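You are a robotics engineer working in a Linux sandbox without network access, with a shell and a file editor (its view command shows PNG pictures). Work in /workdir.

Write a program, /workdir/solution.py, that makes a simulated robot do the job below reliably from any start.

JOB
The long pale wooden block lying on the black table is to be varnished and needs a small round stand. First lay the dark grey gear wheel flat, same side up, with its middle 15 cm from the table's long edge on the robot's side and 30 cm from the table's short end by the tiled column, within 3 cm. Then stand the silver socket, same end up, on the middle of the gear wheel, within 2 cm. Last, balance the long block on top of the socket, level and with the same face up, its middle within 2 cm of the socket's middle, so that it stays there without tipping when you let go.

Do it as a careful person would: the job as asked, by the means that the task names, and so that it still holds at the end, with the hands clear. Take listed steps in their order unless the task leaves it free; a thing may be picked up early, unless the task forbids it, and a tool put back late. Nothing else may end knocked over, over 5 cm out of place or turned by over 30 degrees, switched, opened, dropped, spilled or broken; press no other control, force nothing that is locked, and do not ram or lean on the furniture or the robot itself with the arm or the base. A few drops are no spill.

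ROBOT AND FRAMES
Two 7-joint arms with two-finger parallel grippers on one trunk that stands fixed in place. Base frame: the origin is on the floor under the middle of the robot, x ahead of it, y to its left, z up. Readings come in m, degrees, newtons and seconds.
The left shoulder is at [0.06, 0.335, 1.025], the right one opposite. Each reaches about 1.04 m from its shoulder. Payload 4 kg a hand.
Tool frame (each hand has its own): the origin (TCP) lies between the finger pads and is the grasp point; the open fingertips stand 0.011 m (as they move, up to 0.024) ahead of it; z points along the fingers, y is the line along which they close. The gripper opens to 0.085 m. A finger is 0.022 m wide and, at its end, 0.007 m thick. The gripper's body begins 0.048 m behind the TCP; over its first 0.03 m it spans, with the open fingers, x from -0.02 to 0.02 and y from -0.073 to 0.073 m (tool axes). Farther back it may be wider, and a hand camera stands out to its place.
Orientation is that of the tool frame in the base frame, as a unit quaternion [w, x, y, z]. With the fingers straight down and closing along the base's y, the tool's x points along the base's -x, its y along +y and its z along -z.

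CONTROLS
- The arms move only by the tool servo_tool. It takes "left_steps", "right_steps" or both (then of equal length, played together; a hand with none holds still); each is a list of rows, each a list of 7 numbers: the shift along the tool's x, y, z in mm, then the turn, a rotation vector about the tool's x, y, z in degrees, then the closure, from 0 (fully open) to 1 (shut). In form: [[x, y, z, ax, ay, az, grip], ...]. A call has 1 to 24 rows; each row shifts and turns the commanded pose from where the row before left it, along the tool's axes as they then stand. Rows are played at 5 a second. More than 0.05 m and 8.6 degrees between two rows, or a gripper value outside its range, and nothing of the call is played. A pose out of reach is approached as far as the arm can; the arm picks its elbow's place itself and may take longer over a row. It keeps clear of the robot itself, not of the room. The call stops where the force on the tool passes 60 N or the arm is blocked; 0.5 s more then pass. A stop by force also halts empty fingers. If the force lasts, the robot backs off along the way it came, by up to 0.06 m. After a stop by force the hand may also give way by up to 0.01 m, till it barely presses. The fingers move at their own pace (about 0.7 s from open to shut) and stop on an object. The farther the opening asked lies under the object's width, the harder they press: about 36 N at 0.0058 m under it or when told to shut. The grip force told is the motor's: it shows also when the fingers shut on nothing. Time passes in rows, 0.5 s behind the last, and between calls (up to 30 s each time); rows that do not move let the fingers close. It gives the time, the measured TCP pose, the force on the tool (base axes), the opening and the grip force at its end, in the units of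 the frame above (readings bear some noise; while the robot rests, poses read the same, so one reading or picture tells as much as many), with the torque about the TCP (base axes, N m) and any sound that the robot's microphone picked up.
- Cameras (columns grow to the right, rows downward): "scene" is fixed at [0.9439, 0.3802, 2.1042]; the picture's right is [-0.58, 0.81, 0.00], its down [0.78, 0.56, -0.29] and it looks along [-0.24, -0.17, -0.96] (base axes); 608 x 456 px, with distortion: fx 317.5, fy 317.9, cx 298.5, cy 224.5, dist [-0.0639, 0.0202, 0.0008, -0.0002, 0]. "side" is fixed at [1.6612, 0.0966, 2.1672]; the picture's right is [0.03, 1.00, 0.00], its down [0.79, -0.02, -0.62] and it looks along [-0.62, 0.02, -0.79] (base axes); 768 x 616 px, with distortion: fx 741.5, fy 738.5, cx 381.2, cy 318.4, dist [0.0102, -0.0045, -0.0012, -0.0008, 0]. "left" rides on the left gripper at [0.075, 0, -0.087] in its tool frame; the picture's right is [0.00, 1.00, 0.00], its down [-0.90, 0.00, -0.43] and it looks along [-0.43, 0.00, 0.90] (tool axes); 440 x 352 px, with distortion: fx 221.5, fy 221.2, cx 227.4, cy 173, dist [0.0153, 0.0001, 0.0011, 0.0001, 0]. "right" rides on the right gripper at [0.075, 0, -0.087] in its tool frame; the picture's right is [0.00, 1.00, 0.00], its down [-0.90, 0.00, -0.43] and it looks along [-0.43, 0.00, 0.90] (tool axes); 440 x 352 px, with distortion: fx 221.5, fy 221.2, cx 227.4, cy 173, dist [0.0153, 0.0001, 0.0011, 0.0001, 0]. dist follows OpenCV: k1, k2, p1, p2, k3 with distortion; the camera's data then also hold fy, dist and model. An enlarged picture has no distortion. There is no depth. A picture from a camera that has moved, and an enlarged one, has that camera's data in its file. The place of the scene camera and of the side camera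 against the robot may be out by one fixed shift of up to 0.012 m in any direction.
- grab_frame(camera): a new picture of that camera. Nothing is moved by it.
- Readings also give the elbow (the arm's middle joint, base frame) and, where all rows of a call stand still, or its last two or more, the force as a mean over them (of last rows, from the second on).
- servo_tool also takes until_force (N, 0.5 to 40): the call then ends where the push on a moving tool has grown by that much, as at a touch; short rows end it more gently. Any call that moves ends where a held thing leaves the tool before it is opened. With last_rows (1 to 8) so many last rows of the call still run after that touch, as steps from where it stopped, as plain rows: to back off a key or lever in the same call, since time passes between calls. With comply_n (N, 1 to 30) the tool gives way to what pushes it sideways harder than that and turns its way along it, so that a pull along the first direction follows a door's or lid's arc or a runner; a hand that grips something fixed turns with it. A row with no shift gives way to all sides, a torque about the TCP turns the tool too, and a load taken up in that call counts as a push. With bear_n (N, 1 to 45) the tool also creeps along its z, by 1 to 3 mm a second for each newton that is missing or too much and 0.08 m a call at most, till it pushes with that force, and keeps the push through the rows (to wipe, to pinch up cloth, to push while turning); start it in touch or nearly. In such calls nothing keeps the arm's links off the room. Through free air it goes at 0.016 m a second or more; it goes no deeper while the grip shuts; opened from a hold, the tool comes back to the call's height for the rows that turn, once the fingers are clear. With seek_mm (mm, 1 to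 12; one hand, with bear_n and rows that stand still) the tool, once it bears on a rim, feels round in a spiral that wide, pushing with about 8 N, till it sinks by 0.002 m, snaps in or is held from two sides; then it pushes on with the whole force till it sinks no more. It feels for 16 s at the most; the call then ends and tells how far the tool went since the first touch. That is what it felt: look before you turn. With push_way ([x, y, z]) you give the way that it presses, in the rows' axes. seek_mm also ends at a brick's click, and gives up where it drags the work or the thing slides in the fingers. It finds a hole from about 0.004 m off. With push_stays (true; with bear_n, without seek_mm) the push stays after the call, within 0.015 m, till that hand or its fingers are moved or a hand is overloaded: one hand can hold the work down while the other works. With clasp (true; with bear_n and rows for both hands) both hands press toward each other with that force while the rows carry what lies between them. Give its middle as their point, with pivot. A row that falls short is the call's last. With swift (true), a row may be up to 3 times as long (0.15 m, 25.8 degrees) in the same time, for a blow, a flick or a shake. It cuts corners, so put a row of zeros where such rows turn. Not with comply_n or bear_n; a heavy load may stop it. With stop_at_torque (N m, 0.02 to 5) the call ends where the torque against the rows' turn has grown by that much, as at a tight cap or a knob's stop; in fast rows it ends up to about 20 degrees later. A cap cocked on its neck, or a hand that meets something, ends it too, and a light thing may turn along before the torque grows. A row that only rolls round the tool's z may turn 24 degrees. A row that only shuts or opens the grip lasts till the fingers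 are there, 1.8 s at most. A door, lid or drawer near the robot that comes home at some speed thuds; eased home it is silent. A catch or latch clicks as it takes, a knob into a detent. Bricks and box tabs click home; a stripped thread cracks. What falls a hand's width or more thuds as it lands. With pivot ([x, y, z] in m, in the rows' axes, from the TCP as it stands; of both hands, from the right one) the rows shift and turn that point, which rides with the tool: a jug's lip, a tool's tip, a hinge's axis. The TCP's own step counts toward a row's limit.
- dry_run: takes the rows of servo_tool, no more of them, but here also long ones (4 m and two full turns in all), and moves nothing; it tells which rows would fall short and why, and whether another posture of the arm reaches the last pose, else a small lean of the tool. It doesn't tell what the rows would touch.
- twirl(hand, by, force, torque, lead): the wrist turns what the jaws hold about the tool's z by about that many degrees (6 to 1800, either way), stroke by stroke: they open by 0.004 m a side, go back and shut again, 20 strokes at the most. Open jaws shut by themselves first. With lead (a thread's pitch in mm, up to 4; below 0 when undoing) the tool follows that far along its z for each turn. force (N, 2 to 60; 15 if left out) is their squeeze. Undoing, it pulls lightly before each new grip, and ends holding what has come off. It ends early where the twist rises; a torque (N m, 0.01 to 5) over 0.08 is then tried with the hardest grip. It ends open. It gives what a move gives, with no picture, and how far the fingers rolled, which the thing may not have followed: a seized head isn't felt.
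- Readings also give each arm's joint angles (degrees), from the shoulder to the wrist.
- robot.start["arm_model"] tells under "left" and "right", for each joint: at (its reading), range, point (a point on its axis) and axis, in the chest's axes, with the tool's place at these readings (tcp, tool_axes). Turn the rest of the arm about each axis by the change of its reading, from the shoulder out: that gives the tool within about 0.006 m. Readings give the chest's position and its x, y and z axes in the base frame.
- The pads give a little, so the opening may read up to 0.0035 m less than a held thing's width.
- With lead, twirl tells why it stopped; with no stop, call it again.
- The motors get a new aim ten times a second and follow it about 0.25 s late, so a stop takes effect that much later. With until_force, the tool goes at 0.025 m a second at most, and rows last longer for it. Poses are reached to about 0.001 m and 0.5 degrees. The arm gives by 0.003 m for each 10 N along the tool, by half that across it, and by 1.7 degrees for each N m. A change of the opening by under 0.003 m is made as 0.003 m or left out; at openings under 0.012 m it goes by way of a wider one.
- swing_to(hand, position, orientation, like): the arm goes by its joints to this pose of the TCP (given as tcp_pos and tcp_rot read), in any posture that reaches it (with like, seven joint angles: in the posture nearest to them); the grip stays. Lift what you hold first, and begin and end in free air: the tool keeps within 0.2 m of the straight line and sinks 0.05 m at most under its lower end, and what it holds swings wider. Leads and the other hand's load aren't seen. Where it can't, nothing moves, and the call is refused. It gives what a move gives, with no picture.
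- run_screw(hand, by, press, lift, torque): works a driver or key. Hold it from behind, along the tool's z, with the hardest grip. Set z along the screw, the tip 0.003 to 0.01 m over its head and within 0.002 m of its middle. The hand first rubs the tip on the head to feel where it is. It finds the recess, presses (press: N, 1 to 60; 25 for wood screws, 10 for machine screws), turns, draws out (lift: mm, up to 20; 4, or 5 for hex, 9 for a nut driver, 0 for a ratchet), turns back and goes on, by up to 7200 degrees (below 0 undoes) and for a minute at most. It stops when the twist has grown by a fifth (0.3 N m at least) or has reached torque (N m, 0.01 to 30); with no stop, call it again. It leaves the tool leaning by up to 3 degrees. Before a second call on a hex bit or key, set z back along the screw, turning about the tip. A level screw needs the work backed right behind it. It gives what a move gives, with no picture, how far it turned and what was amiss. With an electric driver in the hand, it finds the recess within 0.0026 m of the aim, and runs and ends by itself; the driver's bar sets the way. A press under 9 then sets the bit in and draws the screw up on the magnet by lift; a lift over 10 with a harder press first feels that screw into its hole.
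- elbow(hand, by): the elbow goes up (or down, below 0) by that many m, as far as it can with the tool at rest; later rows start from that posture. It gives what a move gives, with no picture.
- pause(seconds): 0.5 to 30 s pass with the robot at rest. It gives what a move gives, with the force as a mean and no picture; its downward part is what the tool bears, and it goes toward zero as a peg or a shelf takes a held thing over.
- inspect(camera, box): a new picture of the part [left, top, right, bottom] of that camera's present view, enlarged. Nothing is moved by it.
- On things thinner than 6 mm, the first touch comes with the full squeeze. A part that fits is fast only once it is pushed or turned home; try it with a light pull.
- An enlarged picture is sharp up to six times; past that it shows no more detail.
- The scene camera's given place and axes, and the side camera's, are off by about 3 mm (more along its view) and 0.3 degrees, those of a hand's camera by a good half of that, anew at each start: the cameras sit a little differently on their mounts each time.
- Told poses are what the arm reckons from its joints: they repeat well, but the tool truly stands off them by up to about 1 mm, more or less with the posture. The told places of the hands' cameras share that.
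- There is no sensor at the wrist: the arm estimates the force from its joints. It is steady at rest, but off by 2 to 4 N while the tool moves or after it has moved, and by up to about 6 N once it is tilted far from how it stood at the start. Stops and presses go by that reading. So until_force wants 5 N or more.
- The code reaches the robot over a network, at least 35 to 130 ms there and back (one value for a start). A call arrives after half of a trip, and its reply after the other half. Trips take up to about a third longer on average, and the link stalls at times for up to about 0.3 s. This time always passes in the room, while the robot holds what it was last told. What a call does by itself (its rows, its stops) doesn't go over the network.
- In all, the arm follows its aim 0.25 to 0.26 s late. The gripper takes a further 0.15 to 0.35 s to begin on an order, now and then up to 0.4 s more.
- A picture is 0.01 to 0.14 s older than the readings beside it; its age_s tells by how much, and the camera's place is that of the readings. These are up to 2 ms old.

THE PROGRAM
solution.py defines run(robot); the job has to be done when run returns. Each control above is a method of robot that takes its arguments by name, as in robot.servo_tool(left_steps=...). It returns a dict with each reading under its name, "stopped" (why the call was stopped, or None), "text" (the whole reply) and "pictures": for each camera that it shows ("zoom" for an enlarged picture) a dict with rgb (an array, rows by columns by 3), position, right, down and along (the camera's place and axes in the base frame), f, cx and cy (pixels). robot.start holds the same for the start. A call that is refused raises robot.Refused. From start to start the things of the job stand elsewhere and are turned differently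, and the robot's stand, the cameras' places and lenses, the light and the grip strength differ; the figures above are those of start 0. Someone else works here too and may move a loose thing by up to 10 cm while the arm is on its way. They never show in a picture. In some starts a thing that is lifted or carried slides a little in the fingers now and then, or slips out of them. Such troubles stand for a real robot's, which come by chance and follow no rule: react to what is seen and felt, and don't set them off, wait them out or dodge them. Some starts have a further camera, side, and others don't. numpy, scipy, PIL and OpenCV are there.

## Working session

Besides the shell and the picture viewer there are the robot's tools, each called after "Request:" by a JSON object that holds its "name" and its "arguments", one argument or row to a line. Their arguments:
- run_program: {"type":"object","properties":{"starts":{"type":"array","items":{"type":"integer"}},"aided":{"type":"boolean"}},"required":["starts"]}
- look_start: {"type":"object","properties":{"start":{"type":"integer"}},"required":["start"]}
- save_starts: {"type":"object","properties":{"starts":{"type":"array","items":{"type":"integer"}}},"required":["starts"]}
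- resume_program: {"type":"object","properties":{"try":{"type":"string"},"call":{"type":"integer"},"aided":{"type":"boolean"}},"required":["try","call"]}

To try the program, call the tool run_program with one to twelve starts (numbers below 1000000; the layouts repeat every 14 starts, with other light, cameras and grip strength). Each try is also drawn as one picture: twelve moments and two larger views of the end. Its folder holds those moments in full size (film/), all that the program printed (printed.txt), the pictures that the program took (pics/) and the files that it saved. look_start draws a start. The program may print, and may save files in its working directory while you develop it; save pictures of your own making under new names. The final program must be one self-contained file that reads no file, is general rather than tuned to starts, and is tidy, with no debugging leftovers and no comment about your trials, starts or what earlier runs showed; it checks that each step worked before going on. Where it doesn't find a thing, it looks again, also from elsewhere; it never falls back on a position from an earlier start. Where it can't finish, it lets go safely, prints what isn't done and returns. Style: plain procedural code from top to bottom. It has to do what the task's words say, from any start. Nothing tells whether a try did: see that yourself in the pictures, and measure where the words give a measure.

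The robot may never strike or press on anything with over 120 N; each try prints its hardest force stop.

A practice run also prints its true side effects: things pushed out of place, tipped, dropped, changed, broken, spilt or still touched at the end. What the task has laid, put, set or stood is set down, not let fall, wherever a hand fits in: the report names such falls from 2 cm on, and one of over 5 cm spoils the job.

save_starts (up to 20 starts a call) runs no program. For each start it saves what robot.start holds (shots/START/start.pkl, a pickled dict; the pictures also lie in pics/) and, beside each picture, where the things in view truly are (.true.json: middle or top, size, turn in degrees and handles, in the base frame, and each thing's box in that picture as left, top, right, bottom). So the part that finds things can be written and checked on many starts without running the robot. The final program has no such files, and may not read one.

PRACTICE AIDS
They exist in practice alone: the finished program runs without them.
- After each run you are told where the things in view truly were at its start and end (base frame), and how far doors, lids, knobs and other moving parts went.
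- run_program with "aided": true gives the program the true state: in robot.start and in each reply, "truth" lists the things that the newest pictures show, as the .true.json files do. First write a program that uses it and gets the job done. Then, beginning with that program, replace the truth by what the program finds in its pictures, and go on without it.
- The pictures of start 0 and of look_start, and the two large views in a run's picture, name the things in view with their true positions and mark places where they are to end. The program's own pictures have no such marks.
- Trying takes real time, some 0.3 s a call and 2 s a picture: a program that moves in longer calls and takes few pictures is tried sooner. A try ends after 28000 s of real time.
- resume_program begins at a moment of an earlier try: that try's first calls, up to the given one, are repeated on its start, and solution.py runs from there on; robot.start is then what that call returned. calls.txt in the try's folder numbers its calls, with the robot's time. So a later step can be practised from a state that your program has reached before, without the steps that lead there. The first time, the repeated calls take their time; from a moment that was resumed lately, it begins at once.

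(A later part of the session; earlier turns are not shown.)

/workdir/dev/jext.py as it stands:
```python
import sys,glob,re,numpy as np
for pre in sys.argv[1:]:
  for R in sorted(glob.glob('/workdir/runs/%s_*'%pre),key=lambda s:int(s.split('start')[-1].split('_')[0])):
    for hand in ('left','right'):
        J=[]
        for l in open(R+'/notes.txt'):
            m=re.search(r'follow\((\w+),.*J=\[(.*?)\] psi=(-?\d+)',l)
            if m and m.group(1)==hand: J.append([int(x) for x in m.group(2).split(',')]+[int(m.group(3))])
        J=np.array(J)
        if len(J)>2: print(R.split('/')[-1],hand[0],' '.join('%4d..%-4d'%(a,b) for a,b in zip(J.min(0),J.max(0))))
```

Request:
{"name": "run_program", "arguments": {
  "starts": [113,122,124,125,126,127,128,129,130,131,132,133]
}}

```text
start 113: the program ran to its end; ended at 150 s after 98 calls; force stops 0; side effects: none; picture: runs/014_start113/film.png
truly, at the start (base frame, m): gear wheel middle [0.925, -0.289, 0.811], turned -4.0 degrees; far black table top top [0.748, 0.165, 0.8], turned 0.0 degrees; socket middle [0.618, -0.221, 0.819], turned -142.0 degrees; wooden block middle [0.624, 0.19, 0.825], turned 88.0 degrees
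truly, at the end (base frame, m): gear wheel middle [0.639, -0.127, 0.811], turned -34.0 degrees; far black table top top [0.748, 0.165, 0.8], turned 0.0 degrees; socket middle [0.64, -0.128, 0.845], turned -162.0 degrees; wooden block middle [0.639, -0.126, 0.889], turned 130.0 degrees
Done: the gear wheel laid at its place
Done: the socket stood on the gear wheel
Done: the long block balanced on the socket

start 122: the program ran to its end; ended at 185 s after 134 calls; force stops 0; side effects: none; picture: runs/014_start122/film.png
truly, at the start (base frame, m): gear wheel middle [0.94, -0.314, 0.811], turned 33.0 degrees; far black table top top [0.747, 0.165, 0.8], turned 0.0 degrees; socket middle [0.629, -0.232, 0.819], turned -139.0 degrees; wooden block middle [0.528, 0.034, 0.825], turned 88.0 degrees
truly, at the end (base frame, m): gear wheel middle [0.638, -0.127, 0.811], turned -5.0 degrees; far black table top top [0.747, 0.165, 0.8], turned 0.0 degrees; socket middle [0.638, -0.126, 0.845], turned -159.0 degrees; wooden block middle [0.636, -0.126, 0.889], turned 40.0 degrees
Done: the gear wheel laid at its place
Done: the socket stood on the gear wheel
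Done: the long block balanced on the socket

start 124: the program ran to its end; ended at 173 s after 128 calls; force stops 0; side effects: none; picture: runs/014_start124/film.png
truly, at the start (base frame, m): gear wheel middle [0.886, -0.125, 0.811], turned -76.0 degrees; far black table top top [0.697, 0.365, 0.8], turned 0.0 degrees; socket middle [0.862, -0.01, 0.819], turned -156.0 degrees; wooden block middle [0.701, 0.207, 0.825], turned 88.0 degrees; sanding block middle [0.83, 0.36, 0.817], turned 90.0 degrees
truly, at the end (base frame, m): gear wheel middle [0.588, 0.075, 0.811], turned -56.0 degrees; far black table top top [0.697, 0.365, 0.8], turned 0.0 degrees; socket middle [0.588, 0.076, 0.845], turned 154.0 degrees; wooden block middle [0.588, 0.077, 0.889], turned 140.0 degrees
Done: the gear wheel laid at its place
Done: the socket stood on the gear wheel
Done: the long block balanced on the socket

start 125: the program ran to its end; ended at 129 s after 87 calls; force stops 0; side effects: none; picture: runs/014_start125/film.png
truly, at the start (base frame, m): gear wheel middle [0.847, -0.181, 0.811], turned -73.0 degrees; far black table top top [0.798, 0.115, 0.8], turned 0.0 degrees; socket middle [0.801, -0.025, 0.819], turned -32.0 degrees; wooden block middle [0.636, 0.067, 0.825], turned 88.0 degrees
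truly, at the end (base frame, m): gear wheel middle [0.69, -0.178, 0.811], turned -93.0 degrees; far black table top top [0.798, 0.115, 0.8], turned 0.0 degrees; socket middle [0.69, -0.179, 0.845], turned -42.0 degrees; wooden block middle [0.689, -0.179, 0.889], turned 30.0 degrees
Done: the gear wheel laid at its place
Done: the socket stood on the gear wheel
Done: the long block balanced on the socket

start 126: the program ran to its end; ended at 133 s after 94 calls; force stops 0; side effects: none; picture: runs/014_start126/film.png
truly, at the start (base frame, m): gear wheel middle [0.594, -0.307, 0.811], turned -53.0 degrees; far black table top top [0.798, 0.165, 0.8], turned 0.0 degrees; socket middle [0.789, 0.084, 0.819], turned 107.0 degrees; wooden block middle [0.582, 0.233, 0.825], turned 88.0 degrees
truly, at the end (base frame, m): gear wheel middle [0.687, -0.128, 0.811], turned -41.0 degrees; far black table top top [0.798, 0.165, 0.8], turned 0.0 degrees; socket middle [0.688, -0.13, 0.845], turned 97.0 degrees; wooden block middle [0.688, -0.129, 0.889], turned 30.0 degrees
Done: the gear wheel laid at its place
Done: the socket stood on the gear wheel
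Done: the long block balanced on the socket

start 127: the program ran to its end; ended at 145 s after 98 calls; force stops 0; side effects: none; picture: runs/014_start127/film.png
truly, at the start (base frame, m): gear wheel middle [0.925, -0.289, 0.811], turned -4.0 degrees; far black table top top [0.748, 0.165, 0.8], turned 0.0 degrees; socket middle [0.618, -0.221, 0.819], turned -142.0 degrees; wooden block middle [0.624, 0.19, 0.825], turned 88.0 degrees
truly, at the end (base frame, m): gear wheel middle [0.635, -0.123, 0.811], turned -34.0 degrees; far black table top top [0.748, 0.165, 0.8], turned 0.0 degrees; socket middle [0.635, -0.126, 0.845], turned -162.0 degrees; wooden block middle [0.641, -0.13, 0.889], turned 140.0 degrees
Done: the gear wheel laid at its place
Done: the socket stood on the gear wheel
Done: the long block balanced on the socket

start 128: the program ran to its end; ended at 242 s after 217 calls; force stops 0; side effects: none; picture: runs/014_start128/film.png
truly, at the start (base frame, m): gear wheel middle [0.902, -0.229, 0.811], turned -15.0 degrees; far black table top top [0.798, 0.165, 0.8], turned 0.0 degrees; socket middle [0.803, 0.097, 0.819], turned 46.0 degrees; wooden block middle [0.625, 0.215, 0.825], turned 88.0 degrees
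truly, at the end (base frame, m): gear wheel middle [0.686, -0.126, 0.811], turned -5.0 degrees; far black table top top [0.798, 0.165, 0.8], turned 0.0 degrees; socket middle [0.803, 0.097, 0.819], turned 46.0 degrees; wooden block middle [0.625, 0.215, 0.825], turned 88.0 degrees
Done: the gear wheel laid at its place
Not done: the socket stood on the gear wheel
Not done: the long block balanced on the socket

start 129: the program ran to its end; ended at 133 s after 95 calls; force stops 0; side effects: none; picture: runs/014_start129/film.png
truly, at the start (base frame, m): gear wheel middle [0.834, -0.059, 0.811], turned -41.0 degrees; far black table top top [0.798, 0.165, 0.8], turned 0.0 degrees; socket middle [0.801, 0.059, 0.819], turned 146.0 degrees; wooden block middle [0.661, 0.167, 0.825], turned 88.0 degrees
truly, at the end (base frame, m): gear wheel middle [0.687, -0.125, 0.811], turned -45.0 degrees; far black table top top [0.798, 0.165, 0.8], turned 0.0 degrees; socket middle [0.687, -0.128, 0.845], turned 136.0 degrees; wooden block middle [0.688, -0.135, 0.889], turned 140.0 degrees
Done: the gear wheel laid at its place
Done: the socket stood on the gear wheel
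Done: the long block balanced on the socket

start 130: the program ran to its end; ended at 157 s after 107 calls; force stops 0; side effects: none; picture: runs/014_start130/film.png
truly, at the start (base frame, m): gear wheel middle [0.87, -0.444, 0.811], turned 177.0 degrees; far black table top top [0.797, 0.115, 0.8], turned 0.0 degrees; socket middle [0.982, -0.002, 0.819], turned 69.0 degrees; wooden block middle [0.588, -0.013, 0.825], turned 88.0 degrees
truly, at the end (base frame, m): gear wheel middle [0.686, -0.178, 0.811], turned -176.0 degrees; far black table top top [0.797, 0.115, 0.8], turned 0.0 degrees; socket middle [0.686, -0.179, 0.845], turned 6.0 degrees; wooden block middle [0.688, -0.176, 0.889], turned 40.0 degrees
Done: the gear wheel laid at its place
Done: the socket stood on the gear wheel
Done: the long block balanced on the socket

start 131: the program ran to its end; ended at 162 s after 117 calls; force stops 0; side effects: none; picture: runs/014_start131/film.png
truly, at the start (base frame, m): gear wheel middle [0.7, -0.01, 0.811], turned -93.0 degrees; far black table top top [0.797, 0.215, 0.8], turned 0.0 degrees; socket middle [0.87, -0.036, 0.819], turned -140.0 degrees; wooden block middle [0.563, 0.202, 0.825], turned 88.0 degrees
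truly, at the end (base frame, m): gear wheel middle [0.688, -0.077, 0.811], turned -97.0 degrees; far black table top top [0.797, 0.215, 0.8], turned 0.0 degrees; socket middle [0.69, -0.079, 0.845], turned -135.0 degrees; wooden block middle [0.692, -0.078, 0.889], turned 40.0 degrees
Done: the gear wheel laid at its place
Done: the socket stood on the gear wheel
Done: the long block balanced on the socket

start 132: the program ran to its end; ended at 128 s after 88 calls; force stops 0; side effects: none; picture: runs/014_start132/film.png
truly, at the start (base frame, m): gear wheel middle [0.751, 0.001, 0.811], turned 22.0 degrees; far black table top top [0.747, 0.215, 0.8], turned 0.0 degrees; socket middle [0.962, -0.112, 0.819], turned 34.0 degrees; wooden block middle [0.646, 0.212, 0.825], turned 88.0 degrees
truly, at the end (base frame, m): gear wheel middle [0.638, -0.078, 0.811], turned 22.0 degrees; far black table top top [0.747, 0.215, 0.8], turned 0.0 degrees; socket middle [0.638, -0.078, 0.845], turned -6.0 degrees; wooden block middle [0.635, -0.078, 0.889], turned 130.0 degrees
Done: the gear wheel laid at its place
Done: the socket stood on the gear wheel
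Done: the long block balanced on the socket

start 133: the program ran to its end; ended at 199 s after 155 calls; force stops 0; side effects: none; picture: runs/014_start133/film.png
truly, at the start (base frame, m): gear wheel middle [0.635, -0.345, 0.811], turned 55.0 degrees; far black table top top [0.748, 0.165, 0.8], turned 0.0 degrees; socket middle [0.785, -0.134, 0.819], turned 76.0 degrees; wooden block middle [0.662, 0.099, 0.825], turned 88.0 degrees
truly, at the end (base frame, m): gear wheel middle [0.645, -0.141, 0.811], turned 39.0 degrees; far black table top top [0.748, 0.165, 0.8], turned 0.0 degrees; socket middle [0.646, -0.141, 0.845], turned 73.0 degrees; wooden block middle [0.645, -0.144, 0.889], turned 130.0 degrees
Done: the gear wheel laid at its place
Done: the socket stood on the gear wheel
Done: the long block balanced on the socket
```

```bash
cd /workdir; python3 dev/chk.py 014 | cut -c1-500; python3 dev/jext.py 014; grep -v "  fit" runs/014_start128/notes.txt | awk '$1>50 && $1<100' | cut -c1-280 | head -90
```

```text
014_start113 right gear |right socket |left block 
014_start122 right gear |50.5 SLIP|54.0 set_down!|right gear |right socket |right block |141.9 SLIP|144.2 line_up!|right block 
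014_start124 right gear |left socket |left block |117.0 line_up!|137.2 pick_up!|left block 
014_start125 right gear |left socket |right block 
014_start126 37.0 close_in!|right gear |left socket |right block 
014_start127 right gear |right socket |left block 
014_start128 43.9 close_in!|right gear |73.5 pick_up!|82.2 pick_up!|91.1 pick_up!|101.2 pick_up!|110.6 pick_up!|120.1 pick_up!|129.5 pick_up!|139.0 pick_up!|148.4 pick_up!|158.7 pick_up!|168.2 pick_up!|176.9 pick_up!|185.9 pick_up!|194.5 pick_up!|203.2 pick_up!|211.9 pick_up!|220.7 pick_up!|229.3 pick_up!|238.1 pick_up!
014_start129 36.3 close_in!|right gear |left socket |left block 
014_start130 47.2 close_in!|right gear |left socket |right block 
014_start131 right gear |39.9 SLIP|42.6 set_down!|right gear |84.3 close_in!|left socket |right block 
014_start132 left gear |right socket |left block 
014_start133 right gear |45.8 SLIP|48.2 set_down!|right gear |65.9 SLIP|68.2 set_down!|68.9 SLIP|right gear |85.8 SLIP|88.0 set_down!|88.8 SLIP|right gear |105.6 SLIP|108.7 set_down!|109.5 SLIP|120.4 pick_up!|right socket |left block |186.3 lost!|191.6 search|195.8 pick_up!
014_start113 l  -47..33      4..53    -47..12     40..100    -1..8      54..85    -14..84    -24..1   
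014_start113 r   -8..153   -17..67    -19..118    49..100    -8..15     22..86    -66..40    -37..19  
014_start122 l  -46..-19     5..11    -46..-8     88..98      1..8      76..85    -13..11    -11..-1  
014_start122 r   -9..155   -18..69    -24..118    31..101    -2..19     16..103   -55..41    -21..20  
014_start124 l  -53..23      5..69    -65..1      31..99      0..24     25..102   -14..73    -47..0   
014_start124 r    6..65      4..76    -29..14     29..99      0..58     35..92   -113..-33   -10..13  
014_start125 l  -46..34      5..63    -46..2      50..99      0..17     34..84    -13..13    -14..0   
014_start125 r  -40..28      4..64    -51..10     32..99     -7..12     26..88    -40..57     -6..18  
014_start126 l  -46..32      5..58    -47..0      53..99      0..20     38..84    -19..12    -15..0   
014_start126 r  -22..28      5..68    -43..-16    39..99      2..20     29..82    -18..40      2..38  
014_start127 l  -47..37      5..57    -47..13     32..99     -1..8      55..87    -14..79    -22..1   
014_start127 r  -42..74      5..66    -52..54     49..100    -8..16     23..86    -69..40    -37..18  
014_start128 l  -46..-21     5..11    -46..-10    88..99      1..8      76..85    -13..11    -11..-2  
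014_start128 r  -15..37      4..62    -19..22     44..100    -3..16     31..85    -19..3      -4..17  
014_start129 l  -46..37      4..62    -47..21     38..99     -9..21     38..84    -19..89    -22..2   
014_start129 r  -28..14      6..65    -31..-24    47..99      3..32     35..77    -21..-2      4..25  
014_start130 l  -50..17      5..82    -74..-9     24..98      1..30     17..84    -14..58    -74..-1  
014_start130 r   -9..29      4..65    -20..23     29..100    -2..12     16..102   -23..52     -3..16  
014_start131 l  -46..49      4..68    -47..18     41..99     -2..19     17..84    -45..14    -13..9   
014_start131 r   -8..29      5..63    -34..-11    43..99      1..19     36..77    -18..40      2..31  
014_start132 l  -47..34      4..60    -47..19     36..100    -6..18     29..85    -20..87    -15..2   
014_start132 r  -20..66      5..75    -29..32     33..99      0..34     29..76   -101..-5    -23..19  
014_start133 l  -45..37      4..67    -46..9      14..99     -1..8      57..88    -13..74    -29..1   
014_start133 r  -41..17      4..58    -52..1      47..100     0..14     29..87    -36..8       0..18  
  51.1     - follow(right, [[0.825 -0.2226 0.8203 10. 20.]], 0.0050) = None at [0.8246 -0.2213 0.8196 10.1 20.1] w=0.0852 F=[0.9, -0.7, -0.1] J=[5, 62, -7, 48, 7, 49, -1] psi=8 lb=49 [0.0s]
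  51.1       (call 37 grab_frame {'camera': 'right'})
  51.1       settle gear([0.8246 -0.2224 0.813] hd 0.3 up [0. 0. 1.] match=0.81 outline=1.00 details=0.95 measured=1.00)
  51.1     - confirm(gear([0.8244 -0.2227 0.813] hd 0.3 up [0. 0. 1.] match=0.88 outline=1.00 details=0.95 measured=1.00), 0.0120) = gear([0.8246 -0.2224 0.813] hd 0.3 up [0. 0. 1.] match=0.81 outline=1.00 details=0.95 measured=1.00)  [0.0s]
  53.0     - set_opening(right, 0.0000) = None w=0.0797 [0.0s]
  53.0   < close_in() = True  [0.1s]
  53.0 < pick_up() = plan(right gear goal=True open=0.085 grasp=[0.8246 -0.2227 0.8203 10. 20.] place=[0.6856 -0.1264 0.8203 20. 20.] cost=4.3 off=[-0.003 0. 0.0067])  [1.0s]
  53.0 > deliver(plan(right gear goal=True open=0.085 grasp=[0.8246 -0.2227 0.8203 10. 20.] place=[0.6856 -0.1264 0.8203 20. 20.] cost=4.3 off=[-0.003 0. 0.0067]))
  53.0   > set_down(plan(right gear goal=True open=0.085 grasp=[0.8246 -0.2227 0.8203 10. 20.] place=[0.6856 -0.1264 0.8203 20. 20.] cost=4.3 off=[-0.003 0. 0.0067]))
  56.1     - follow(right, route11 [0.8247 -0.2219 0.8403 10. 19.7]..[0.6856 -0.1264 0.8403 20. 20.] zmax 0.840 zmin 0.840, 0.0210) = None at [0.6855 -0.1276 0.8412 20.2 20.3] w=0.0797 F=[2.1, -1.9, -6.8] J=[12, 46, -10, 81, 11, 33, -5] psi=9 lb=33 [0.0s]
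  56.1       (call 40 stopped: stopped in row 17 (right hand): the force on the tool changed by as much as was asked; the commanded pose now lies on the row's line, as far along as the tool got | )
  60.1     - follow(right, [[0.6856 -0.1264 0.8053 20. 20.]], 0.0015) = hand): the force on the tool changed by as much as was asked at [0.6865 -0.1269 0.8204 20.2 19.9] w=0.0797 F=[0.3, -1.6, -2.3] J=[12, 48, -9, 82, 11, 31, -6] psi=8 lb=31 [0.0s]
  60.1   < set_down() = True  [0.4s]
  61.1   - set_opening(right, 0.0850) = None w=0.0852 [0.0s]
  63.7   - follow(right, [[0.6696 -0.1323 0.8673 20. 20.], [0.6535 -0.1381 0.9143 20. 20.]], 0.0120) = None at [0.6533 -0.139 0.9145 20.2 20.] w=0.0852 F=[1.7, -1.2, -0.5] J=[11, 37, -11, 84, 10, 40, -4] psi=8 lb=40 [0.0s]
  63.7   > look_again(gear)
  63.7       (call 43 grab_frame {'camera': 'right'})
  63.7       (call 44 inspect {'camera': 'right', 'box': [129, 89, 325, 227]})
  63.7     - find_gear([0.686 -0.1271 0.8131], 0.0300) = gear([0.6856 -0.1273 0.813] hd 10.3 up [0. 0. 1.] match=0.85 outline=1.00 details=0.97)  [0.0s]
  63.7   < look_again() = True  [0.1s]
  63.7 < deliver() = None  [0.4s]
  63.7 > survey()
  65.1   - follow(right, [[0.6533 -0.139 0.98 20.2 20.]]) = None at [0.653 -0.1392 0.9792 20.2 20.2] w=0.0852 F=[1.1, -1.2, -1.4] J=[10, 33, -12, 79, 8, 49, -3] psi=8 lb=49 [0.0s]
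  68.2   - follow(right, [[0.4 -0.335 1.06 0. 0.]], 0.0400) = None at [0.4017 -0.3345 1.0605 0.1146 -0.0001] w=0.0852 F=[0.3, -0.9, -0.4] J=[-6, 5, -5, 99, 0, 76, 0] psi=1 lb=76 [0.0s]
  68.2   - ease_posture(right) = None  [0.0s]
  68.2     (call 47 grab_frame {'camera': 'scene'})
  68.2   - confirm(block([0.6207 0.2284 0.825] hd 88.2 up [0. 0. 1.] match=0.93 outline=0.97 details=0.96), 0.0150) = block([0.6207 0.2283 0.825] hd 88.2 up [0. 0. 1.] match=0.93 outline=0.97 details=0.96)  [0.0s]
  68.2     (call 48 inspect {'camera': 'scene', 'box': [257, 212, 426, 338]})
  68.2     settle gear([0.6844 -0.1107 0.813] hd 10.6 up [0. 0. 1.] match=0.65 outline=1.00 details=0.78 measured=1.00)
  68.2   - confirm(gear([0.6856 -0.1273 0.813] hd 10.3 up [0. 0. 1.] match=0.85 outline=1.00 details=0.97 measured=1.00), 0.0150) = None  [0.0s]
  68.2     (call 49 inspect {'camera': 'scene', 'box': [223, 186, 460, 364]})
  68.2   - find_gear([0.6856 -0.1273 0.813], 0.1700) = gear([0.6842 -0.1107 0.813] hd 10.7 up [0. 0. 1.] match=0.85 outline=0.99 details=0.87)  [0.1s]
  68.2     (call 50 inspect {'camera': 'scene', 'box': [369, 219, 539, 347]})
  68.2     settle socket([0.8002 0.1124 0.819] hd 0.0 up [0. 0. 1.] match=0.89 outline=1.00 details=0.97)
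  68.2   - confirm(socket([0.8 0.1122 0.819] hd 0.0 up [0. 0. 1.] match=0.88 outline=0.97 details=0.94), 0.0150) = socket([0.8002 0.1124 0.819] hd 0.0 up [0. 0. 1.] match=0.89 outline=1.00 details=0.97)  [0.0s]
  68.2 < survey() = None sander([0.925 0.1693 0.8175] hd 92.0 up [0. 0. 1.] match=0.95); block([0.6207 0.2284 0.825] hd 88.2 up [0. 0. 1.] match=0.93 outline=0.97 details=0.96); gear([0.6842 -0.1107 0.813] hd 10.7 up [0. 0. 1.] match=0.85 outline=0.99 details=0.87); socket([0.8 0
  68.2 > pick_up(gear)
  68.2   - choose_plan(gear) = plan(right gear goal=True open=0.085 grasp=[0.6843 -0.1107 0.8183 20. 5.] place=[0.6853 -0.1266 0.8183 20. 5.] cost=2.4 off=[-0.0006 -0. 0.0052])  [0.4s]
  73.5   - follow(right, [[0.4017 -0.3345 1.0605 0.1146 -0.0001], [0.6762 -0.1136 0.98 20. 5.], [0.6762 -0.1136 0.9179 20. 5.]], 0.0350) = None at [0.6755 -0.1142 0.9188 20. 4.9] w=0.0852 F=[0.3, -0.3, -0.2] J=[15, 50, -10, 54, 8, 72, -3] psi=10 lb=72 [0.0s]
  73.5   > look_again(gear)
  73.5       (call 52 grab_frame {'camera': 'right'})
  73.5       (call 53 inspect {'camera': 'right', 'box': [127, 86, 327, 225]})
  73.5     - find_gear([0.6842 -0.1107 0.813], 0.0300) = gear([0.6857 -0.127 0.813] hd 10.4 up [0. 0. 1.] match=0.84 outline=1.00 details=0.99)  [0.0s]
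  73.5   < look_again() = True  [0.1s]
  73.5 < pick_up() = None  [0.5s]
  73.5 > survey()
  75.1   - follow(right, [[0.6755 -0.1142 0.98 20. 4.9]]) = None at [0.6757 -0.1134 0.9796 19.9 4.9] w=0.0852 F=[-0.6, -1.5, 0.6] J=[16, 48, -10, 45, 8, 82, -3] psi=9 lb=82 [0.0s]
  77.7   - follow(right, [[0.4 -0.335 1.06 0. 0.]], 0.0400) = None at [0.3994 -0.3356 1.059 0.2299 0.2299] w=0.0852 F=[0.5, -0.9, 0.4] J=[-5, 5, -4, 99, 0, 76, 1] psi=1 lb=76 [0.0s]
  77.7   - ease_posture(right) = None  [0.0s]
  77.7     (call 56 grab_frame {'camera': 'scene'})
  77.7   - confirm(block([0.6207 0.2284 0.825] hd 88.2 up [0. 0. 1.] match=0.93 outline=0.97 details=0.96), 0.0150) = block([0.6206 0.2283 0.825] hd 88.2 up [0. 0. 1.] match=0.93 outline=0.97 details=0.96)  [0.0s]
  77.7     (call 57 inspect {'camera': 'scene', 'box': [257, 212, 426, 338]})
  77.7     settle gear([0.6844 -0.1107 0.813] hd 10.6 up [0. 0. 1.] match=0.73 outline=1.00 details=0.78 measured=1.00)
  77.7   - confirm(gear([0.6857 -0.127 0.813] hd 10.4 up [0. 0. 1.] match=0.84 outline=1.00 details=0.99 measured=1.00), 0.0150) = None  [0.0s]
  77.7     (call 58 inspect {'camera': 'scene', 'box': [223, 186, 460, 364]})
  77.7   - find_gear([0.6857 -0.127 0.813], 0.1700) = gear([0.6842 -0.1107 0.813] hd 10.7 up [0. 0. 1.] match=0.86 outline=0.99 details=0.87)  [0.1s]
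  77.7     (call 59 inspect {'camera': 'scene', 'box': [369, 219, 539, 347]})
  77.7     settle socket([0.8002 0.1124 0.819] hd 0.0 up [0. 0. 1.] match=0.89 outline=1.00 details=0.97)
  77.7   - confirm(socket([0.8 0.1122 0.819] hd 0.0 up [0. 0. 1.] match=0.88 outline=0.97 details=0.94), 0.0150) = socket([0.8002 0.1124 0.819] hd 0.0 up [0. 0. 1.] match=0.89 outline=1.00 details=0.97)  [0.0s]
  77.7 < survey() = None sander([0.925 0.1693 0.8175] hd 92.0 up [0. 0. 1.] match=0.95); block([0.6207 0.2284 0.825] hd 88.2 up [0. 0. 1.] match=0.93 outline=0.97 details=0.96); gear([0.6842 -0.1107 0.813] hd 10.7 up [0. 0. 1.] match=0.86 outline=0.99 details=0.87); socket([0.8 0
  77.7 > pick_up(gear)
  77.7   - choose_plan(gear) = plan(right gear goal=True open=0.085 grasp=[0.6844 -0.1106 0.8183 20. 5.] place=[0.6853 -0.1266 0.8183 20. 5.] cost=2.4 off=[-0.0006 -0. 0.0052])  [0.4s]
  82.2   - follow(right, [[0.3994 -0.3356 1.059 0.2299 0.2299], [0.6762 -0.1136 0.98 20. 5.], [0.6762 -0.1136 0.9179 20. 5.]], 0.0350) = None at [0.677 -0.1148 0.916 19.7 4.7] w=0.0852 F=[1.0, -0.6, 0.4] J=[15, 50, -11, 53, 9, 72, -4] psi=10 lb=72 [0.0s]
  82.2   > look_again(gear)
  82.2       (call 61 grab_frame {'camera': 'right'})
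  82.2       (call 62 inspect {'camera': 'right', 'box': [124, 87, 327, 227]})
  82.2     - find_gear([0.6842 -0.1107 0.813], 0.0300) = gear([0.6859 -0.1273 0.813] hd 10.3 up [0. 0. 1.] match=0.80 outline=1.00 details=0.99)  [0.0s]
  82.2   < look_again() = True  [0.1s]
  82.2 < pick_up() = None  [0.5s]
  82.2 > survey()
  83.7   - follow(right, [[0.677 -0.1148 0.98 19.7 4.7]]) = None at [0.6766 -0.1152 0.9803 19.8 4.9] w=0.0852 F=[0.1, -0.8, -0.8] J=[15, 49, -11, 45, 9, 82, -3] psi=11 lb=82 [0.0s]
  86.4   - follow(right, [[0.4 -0.335 1.06 0. 0.]], 0.0400) = None at [0.4001 -0.3344 1.0608 -0.0002 -0.2292] w=0.0852 F=[1.5, 0.0, -0.5] J=[-6, 5, -6, 98, 0, 77, 0] psi=1 lb=77 [0.0s]
  86.4   - ease_posture(right) = None  [0.0s]
  86.4     (call 65 grab_frame {'camera': 'scene'})
  86.4   - confirm(block([0.6207 0.2284 0.825] hd 88.2 up [0. 0. 1.] match=0.93 outline=0.97 details=0.96), 0.0150) = block([0.6207 0.2283 0.825] hd 88.1 up [0. 0. 1.] match=0.93 outline=0.97 details=0.96)  [0.0s]
  86.4     (call 66 inspect {'camera': 'scene', 'box': [257, 212, 426, 338]})
  86.4     settle gear([0.6843 -0.1107 0.813] hd 10.6 up [0. 0. 1.] match=0.69 outline=1.00 details=0.78 measured=1.00)
  86.4   - confirm(gear([0.6859 -0.1273 0.813] hd 10.3 up [0. 0. 1.] match=0.80 outline=1.00 details=0.99 measured=1.00), 0.0150) = None  [0.0s]
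  86.4     (call 67 inspect {'camera': 'scene', 'box': [223, 186, 460, 364]})
  86.4   - find_gear([0.6859 -0.1273 0.813], 0.1700) = gear([0.6842 -0.1107 0.813] hd 10.7 up [0. 0. 1.] match=0.86 outline=0.99 details=0.87)  [0.1s]
  86.4     (call 68 inspect {'camera': 'scene', 'box': [369, 219, 539, 347]})
  86.4     settle socket([0.8002 0.1124 0.819] hd 0.0 up [0. 0. 1.] match=0.89 outline=1.00 details=0.97)
  86.4   - confirm(socket([0.8 0.1122 0.819] hd 0.0 up [0. 0. 1.] match=0.88 outline=0.97 details=0.94), 0.0150) = socket([0.8002 0.1124 0.819] hd 0.0 up [0. 0. 1.] match=0.89 outline=1.00 details=0.97)  [0.0s]
  86.4 < survey() = None sander([0.925 0.1693 0.8175] hd 92.0 up [0. 0. 1.] match=0.95); block([0.6207 0.2284 0.825] hd 88.2 up [0. 0. 1.] match=0.93 outline=0.97 details=0.96); gear([0.6842 -0.1107 0.813] hd 10.7 up [0. 0. 1.] match=0.86 outline=0.99 details=0.87); socket([0.8 0
  86.4 > pick_up(gear)
  86.4   - choose_plan(gear) = plan(right gear goal=True open=0.085 grasp=[0.6843 -0.1107 0.8183 20. 5.] place=[0.6853 -0.1266 0.8183 20. 5.] cost=2.4 off=[-0.0006 -0. 0.0052])  [0.4s]
  91.1   - follow(right, [[0.4001 -0.3344 1.0608 -0.0002 -0.2292], [0.6762 -0.1136 0.98 20. 5.], [0.6762 -0.1136 0.9179 20. 5.]], 0.0350) = None at [0.6766 -0.1138 0.9183 19.9 4.8] w=0.0852 F=[0.1, -0.1, 0.7] J=[15, 50, -10, 53, 9, 73, -4] psi=9 lb=73 [0.0s]
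  91.1   > look_again(gear)
  91.1       (call 70 grab_frame {'camera': 'right'})
  91.1       (call 71 inspect {'camera': 'right', 'box': [127, 87, 326, 226]})
```

```bash
cd /workdir; head -32 runs/014_start128/notes.txt | cut -c1-250; for r in runs/013_* runs/014_*; do echo "$r $(grep 'fit_table' $r/notes.txt | sed 's/.*= //; s/\[[0-9.]*s\]//' | tr '\n' ' ')"; done; for r in runs/013_* runs/014_*; do echo "$r $(grep 'lengthwise_shift' $r/notes.txt | sed 's/.*) = //; s/\[[0-9.]*s\]//' | tr '\n' ' ')"; done
```

```text
   0.0 - rough_table() = table([0.5265 -0.4305 0.8] yaw -1.00)  [0.7s]
  10.1 - follow(left, [[0.3937 0.4 1.06 -180.1 -0.1146], [0.3937 0.4 1.06 0. 0.]], 0.0400) = None at [0.3933 0.4003 1.0602 -0.1147 -0.1147] w=0.0852 F=[2.0, 1.2, -1.0] J=[-46, 7, -39, 98, 5, 77, 7] psi=-6 lb=76 [0.0s]
  19.7 - follow(right, [[0.4 -0.335 1.06 -180.1 0.], [0.4 -0.335 1.06 0. 0.]], 0.0400) = None at [0.3996 -0.3351 1.0601 -0.1145 0.1145] w=0.0852 F=[-0.3, -0.6, 0.5] J=[19, 4, 22, 100, -2, 76, 3] psi=-2 lb=76 [0.0s]
  20.9 - follow(left, [[0.42 0.3 1.1 0. 0.]], 0.0400) = None at [0.4203 0.2994 1.0998 -0.0005 -0.2292] w=0.0852 F=[1.5, 1.1, -1.5] J=[-33, 11, -46, 88, 8, 85, -13] psi=-11 lb=84 [0.0s]
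  24.2 - follow(left, [[0.3937 0.4 1.06 0. 0.]], 0.0400) = None at [0.393 0.3997 1.0593 0.0002 -0.1146] w=0.0852 F=[1.5, -0.2, 0.1] J=[-21, 5, -10, 99, 1, 76, 11] psi=-2 lb=76 [0.0s]
  24.2 - ease_posture(left) = None  [0.0s]
  26.0 - follow(right, [[0.42 -0.1805 1.1 0. 0.]], 0.0400) = None at [0.4196 -0.1802 1.1001 0.1148 -0.2293] w=0.0852 F=[0.4, -1.4, 0.8] J=[37, 10, 18, 85, -3, 85, -19] psi=-4 lb=85 [0.0s]
  29.9 - follow(right, [[0.4 -0.335 1.06 0. 0.]], 0.0400) = None at [0.3996 -0.3356 1.0596 0.1145 -0.1145] w=0.0852 F=[0.4, 0.5, 1.3] J=[-7, 5, -7, 99, 0, 76, 1] psi=1 lb=76 [0.0s]
  29.9 - ease_posture(right) = None  [0.0s]
  29.9 > find_table()
  29.9     (call 11 grab_frame {'camera': 'scene'})
  29.9   - fit_table(table([0.5265 -0.4305 0.8] yaw -1.00), 0.0030, 1.0000, [-1.5 -1.25 -1. -0.75 -0.5 -0.25 0. 0.25 0.5 0.75 1. 1.25 1.5]) = table([0.5416 -0.4368 0.8] yaw 0.50)  [0.1s]
  29.9     (call 12 grab_frame {'camera': 'side'})
  29.9   - fit_table(table([0.5265 -0.4305 0.8] yaw -1.00), 0.0030, 1.0000, [-1.5 -1.25 -1. -0.75 -0.5 -0.25 0. 0.25 0.5 0.75 1. 1.25 1.5]) = table([0.542 -0.4265 0.8] yaw 0.50)  [0.1s]
  32.4   - follow(right, [[0.3996 -0.3356 1.0596 0.1145 -0.1145], [0.5925 -0.2966 1.028 0. 10.], [0.5925 -0.2966 1.028 0. 10.]], 0.0350) = None at [0.5936 -0.2962 1.0287 0. 10.1] w=0.0852 F=[0.2, -1.2, -0.1] J=[0, 25, -7, 79, 4, 66, -7] psi=4 lb=66 [
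  32.4     (call 14 grab_frame {'camera': 'right'})
  32.4   - fit_table(table([0.5416 -0.4368 0.8] yaw 0.50), 0.0015, 0.3000, [0.0000]) = table([0.5377 -0.4279 0.8] yaw 0.50)  [0.0s]
  32.4 < find_table() = True  [0.2s]
  32.4 > survey()
  33.3   - follow(right, [[0.5936 -0.2962 1.0287 0. 10.1]]) = None at [0.593 -0.2966 1.029 -0.1041 10.1] w=0.0852 F=[0.4, -1.4, -0.1] J=[-1, 25, -7, 79, 4, 66, -7] psi=4 lb=66 [0.0s]
  35.1   - follow(right, [[0.4 -0.335 1.06 0. 0.]], 0.0400) = None at [0.3995 -0.3344 1.0595 -0.3438 0.4584] w=0.0852 F=[1.1, -0.1, -0.8] J=[-6, 5, -6, 99, 0, 76, 0] psi=1 lb=76 [0.0s]
  35.1   - ease_posture(right) = None  [0.0s]
  35.1     (call 17 grab_frame {'camera': 'scene'})
  35.1   - find_block([0.795 0.1693 0.8], 0.5500) = block([0.6207 0.2284 0.825] hd 88.2 up [0. 0. 1.] match=0.93 outline=0.97 details=0.96)  [0.2s]
  35.1     (call 18 inspect {'camera': 'scene', 'box': [270, 167, 501, 341]})
  35.1   - find_gear([0.6741 -0.0067 0.8], 0.1700) = None  [0.1s]
  35.1     (call 19 inspect {'camera': 'scene', 'box': [307, 261, 550, 443]})
  35.1   - find_gear([0.9241 -0.0045 0.8], 0.1700) = None  [0.1s]
  35.1     (call 20 inspect {'camera': 'scene', 'box': [159, 208, 396, 385]})
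  35.1   - find_gear([0.6765 -0.2867 0.8], 0.1700) = None  [0.1s]
  35.1     (call 21 inspect {'camera': 'scene', 'box': [193, 270, 441, 456]})
  35.1   - find_gear([0.9265 -0.2845 0.8], 0.1700) = gear([0.8996 -0.2123 0.813] hd 0.3 up [0. 0. 1.] match=0.92 outline=0.99 details=0.96)  [0.1s]
runs/013_start112 table([0.5352 -0.4315 0.8] yaw 0.00)   table([0.5285 -0.4308 0.8] yaw -0.75)   table([0.5364 -0.4317 0.8] yaw 0.00)   
runs/013_start113 table([0.4658 -0.4263 0.8] yaw -0.25)   table([0.4734 -0.4289 0.8] yaw -0.75)   table([0.4903 -0.4263 0.8] yaw -0.25)   
runs/013_start114 table([0.5368 -0.4361 0.8] yaw -0.25)   table([0.535 -0.4208 0.8] yaw 0.00)   table([0.5356 -0.4265 0.8] yaw -0.25)   
runs/013_start115 table([0.5365 -0.4277 0.8] yaw 0.25)   table([0.5431 -0.4239 0.8] yaw 0.25)   table([0.5418 -0.4262 0.8] yaw 0.25)   
runs/013_start116 table([0.5229 -0.4809 0.8] yaw -0.50)   table([0.5387 -0.4722 0.8] yaw 0.25)   table([0.5359 -0.4753 0.8] yaw -0.50)   
runs/013_start117 table([0.5328 -0.3876 0.8] yaw -0.25)   table([0.574 -0.3882 0.8] yaw -0.25)   table([0.5393 -0.3769 0.8] yaw -0.25)   
runs/013_start118 table([0.4872 -0.382 0.8] yaw -0.50)   table([0.4753 -0.37 0.8] yaw -0.50)   table([0.4878 -0.3748 0.8] yaw -0.50)   
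runs/013_start119 table([0.4883 -0.4492 0.8] yaw 0.50)   table([0.4844 -0.441 0.8] yaw 0.00)   table([0.4905 -0.4262 0.8] yaw 0.50)   
runs/013_start120 table([0.487 -0.3945 0.8] yaw 0.25)   table([0.5033 -0.399 0.8] yaw 1.50)   table([0.4879 -0.3764 0.8] yaw 0.25)   
runs/013_start121 table([0.5381 -0.3871 0.8] yaw 0.25)   table([0.522 -0.3885 0.8] yaw -0.75)   table([0.5372 -0.377 0.8] yaw 0.25)   
runs/013_start122 table([0.4936 -0.4233 0.8] yaw 0.00)   table([0.4938 -0.4112 0.8] yaw -1.25)   table([0.4858 -0.4281 0.8] yaw 0.00)   
runs/013_start123 table([0.4885 -0.4311 0.8] yaw 0.00)   table([0.4796 -0.4199 0.8] yaw -0.50)   table([0.4897 -0.4261 0.8] yaw 0.00)   
runs/014_start113 table([0.4658 -0.4264 0.8] yaw -0.25)   table([0.4734 -0.4281 0.8] yaw -0.75)   table([0.4902 -0.4278 0.8] yaw -0.25)   
runs/014_start122 table([0.4935 -0.4227 0.8] yaw 0.00)   table([0.4932 -0.4105 0.8] yaw -1.50)   table([0.4861 -0.4287 0.8] yaw 0.00)   
runs/014_start124 table([0.4405 -0.2317 0.8] yaw 0.50)   table([0.4385 -0.2386 0.8] yaw 0.00)   table([0.4424 -0.2267 0.8] yaw 0.50)   
runs/014_start125 table([0.547 -0.4712 0.8] yaw -0.25)   table([0.5374 -0.4685 0.8] yaw -0.00)   table([0.538 -0.4767 0.8] yaw -0.25)   
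runs/014_start126 table([0.5174 -0.4277 0.8] yaw -0.25)   table([0.5305 -0.4316 0.8] yaw 0.25)   table([0.5362 -0.4279 0.8] yaw -0.25)   
runs/014_start127 table([0.4849 -0.4318 0.8] yaw 0.50)   table([0.484 -0.422 0.8] yaw 0.00)   table([0.4866 -0.4265 0.8] yaw 0.50)   
runs/014_start128 table([0.5416 -0.4368 0.8] yaw 0.50)   table([0.542 -0.4265 0.8] yaw 0.50)   table([0.5377 -0.4279 0.8] yaw 0.50)   
runs/014_start129 table([0.5325 -0.429 0.8] yaw 0.25)   table([0.5304 -0.434 0.8] yaw 0.00)   table([0.5384 -0.4265 0.8] yaw 0.25)   
runs/014_start130 table([0.5393 -0.4789 0.8] yaw 0.00)   table([0.5474 -0.4905 0.8] yaw 1.25)   table([0.5358 -0.4778 0.8] yaw 0.00)   
runs/014_start131 table([0.542 -0.3731 0.8] yaw 0.00)   table([0.574 -0.3648 0.8] yaw -0.25)   table([0.538 -0.3763 0.8] yaw 0.00)   
runs/014_start132 table([0.4866 -0.3733 0.8] yaw 0.00)   None   table([0.488 -0.3782 0.8] yaw 0.00)   
runs/014_start133 table([0.4782 -0.4284 0.8] yaw -0.25)   table([0.4801 -0.4302 0.8] yaw -0.75)   table([0.4885 -0.4258 0.8] yaw -0.25)   
runs/013_start112 -0.0080   -0.0040   
runs/013_start113 
runs/013_start114 0.0080   0.0040   
runs/013_start115 0.0060   0.0000   0.0000   
runs/013_start116 0.0060   0.0040   
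runs/013_start117 -0.0020   -0.0040   
runs/013_start118 0.0020   0.0020   
runs/013_start119 0.0100   0.0060   
runs/013_start120 0.0020   0.0020   0.0000   
runs/013_start121 0.0020   0.0040   
runs/013_start122 
runs/013_start123 0.0060   0.0040   
runs/014_start113 0.0020   0.0000   
runs/014_start122 -0.0020   -0.0020   -0.0060   
runs/014_start124 0.0020   0.0020   0.0040   
runs/014_start125 0.0000   -0.0020   
runs/014_start126 0.0060   0.0020   
runs/014_start127 0.0080   0.0080   
runs/014_start128 
runs/014_start129 0.0100   0.0100   
runs/014_start130 0.0000   0.0040   
runs/014_start131 0.0020   0.0060   
runs/014_start132 0.0060   0.0000   
runs/014_start133 0.0100   0.0200   
```

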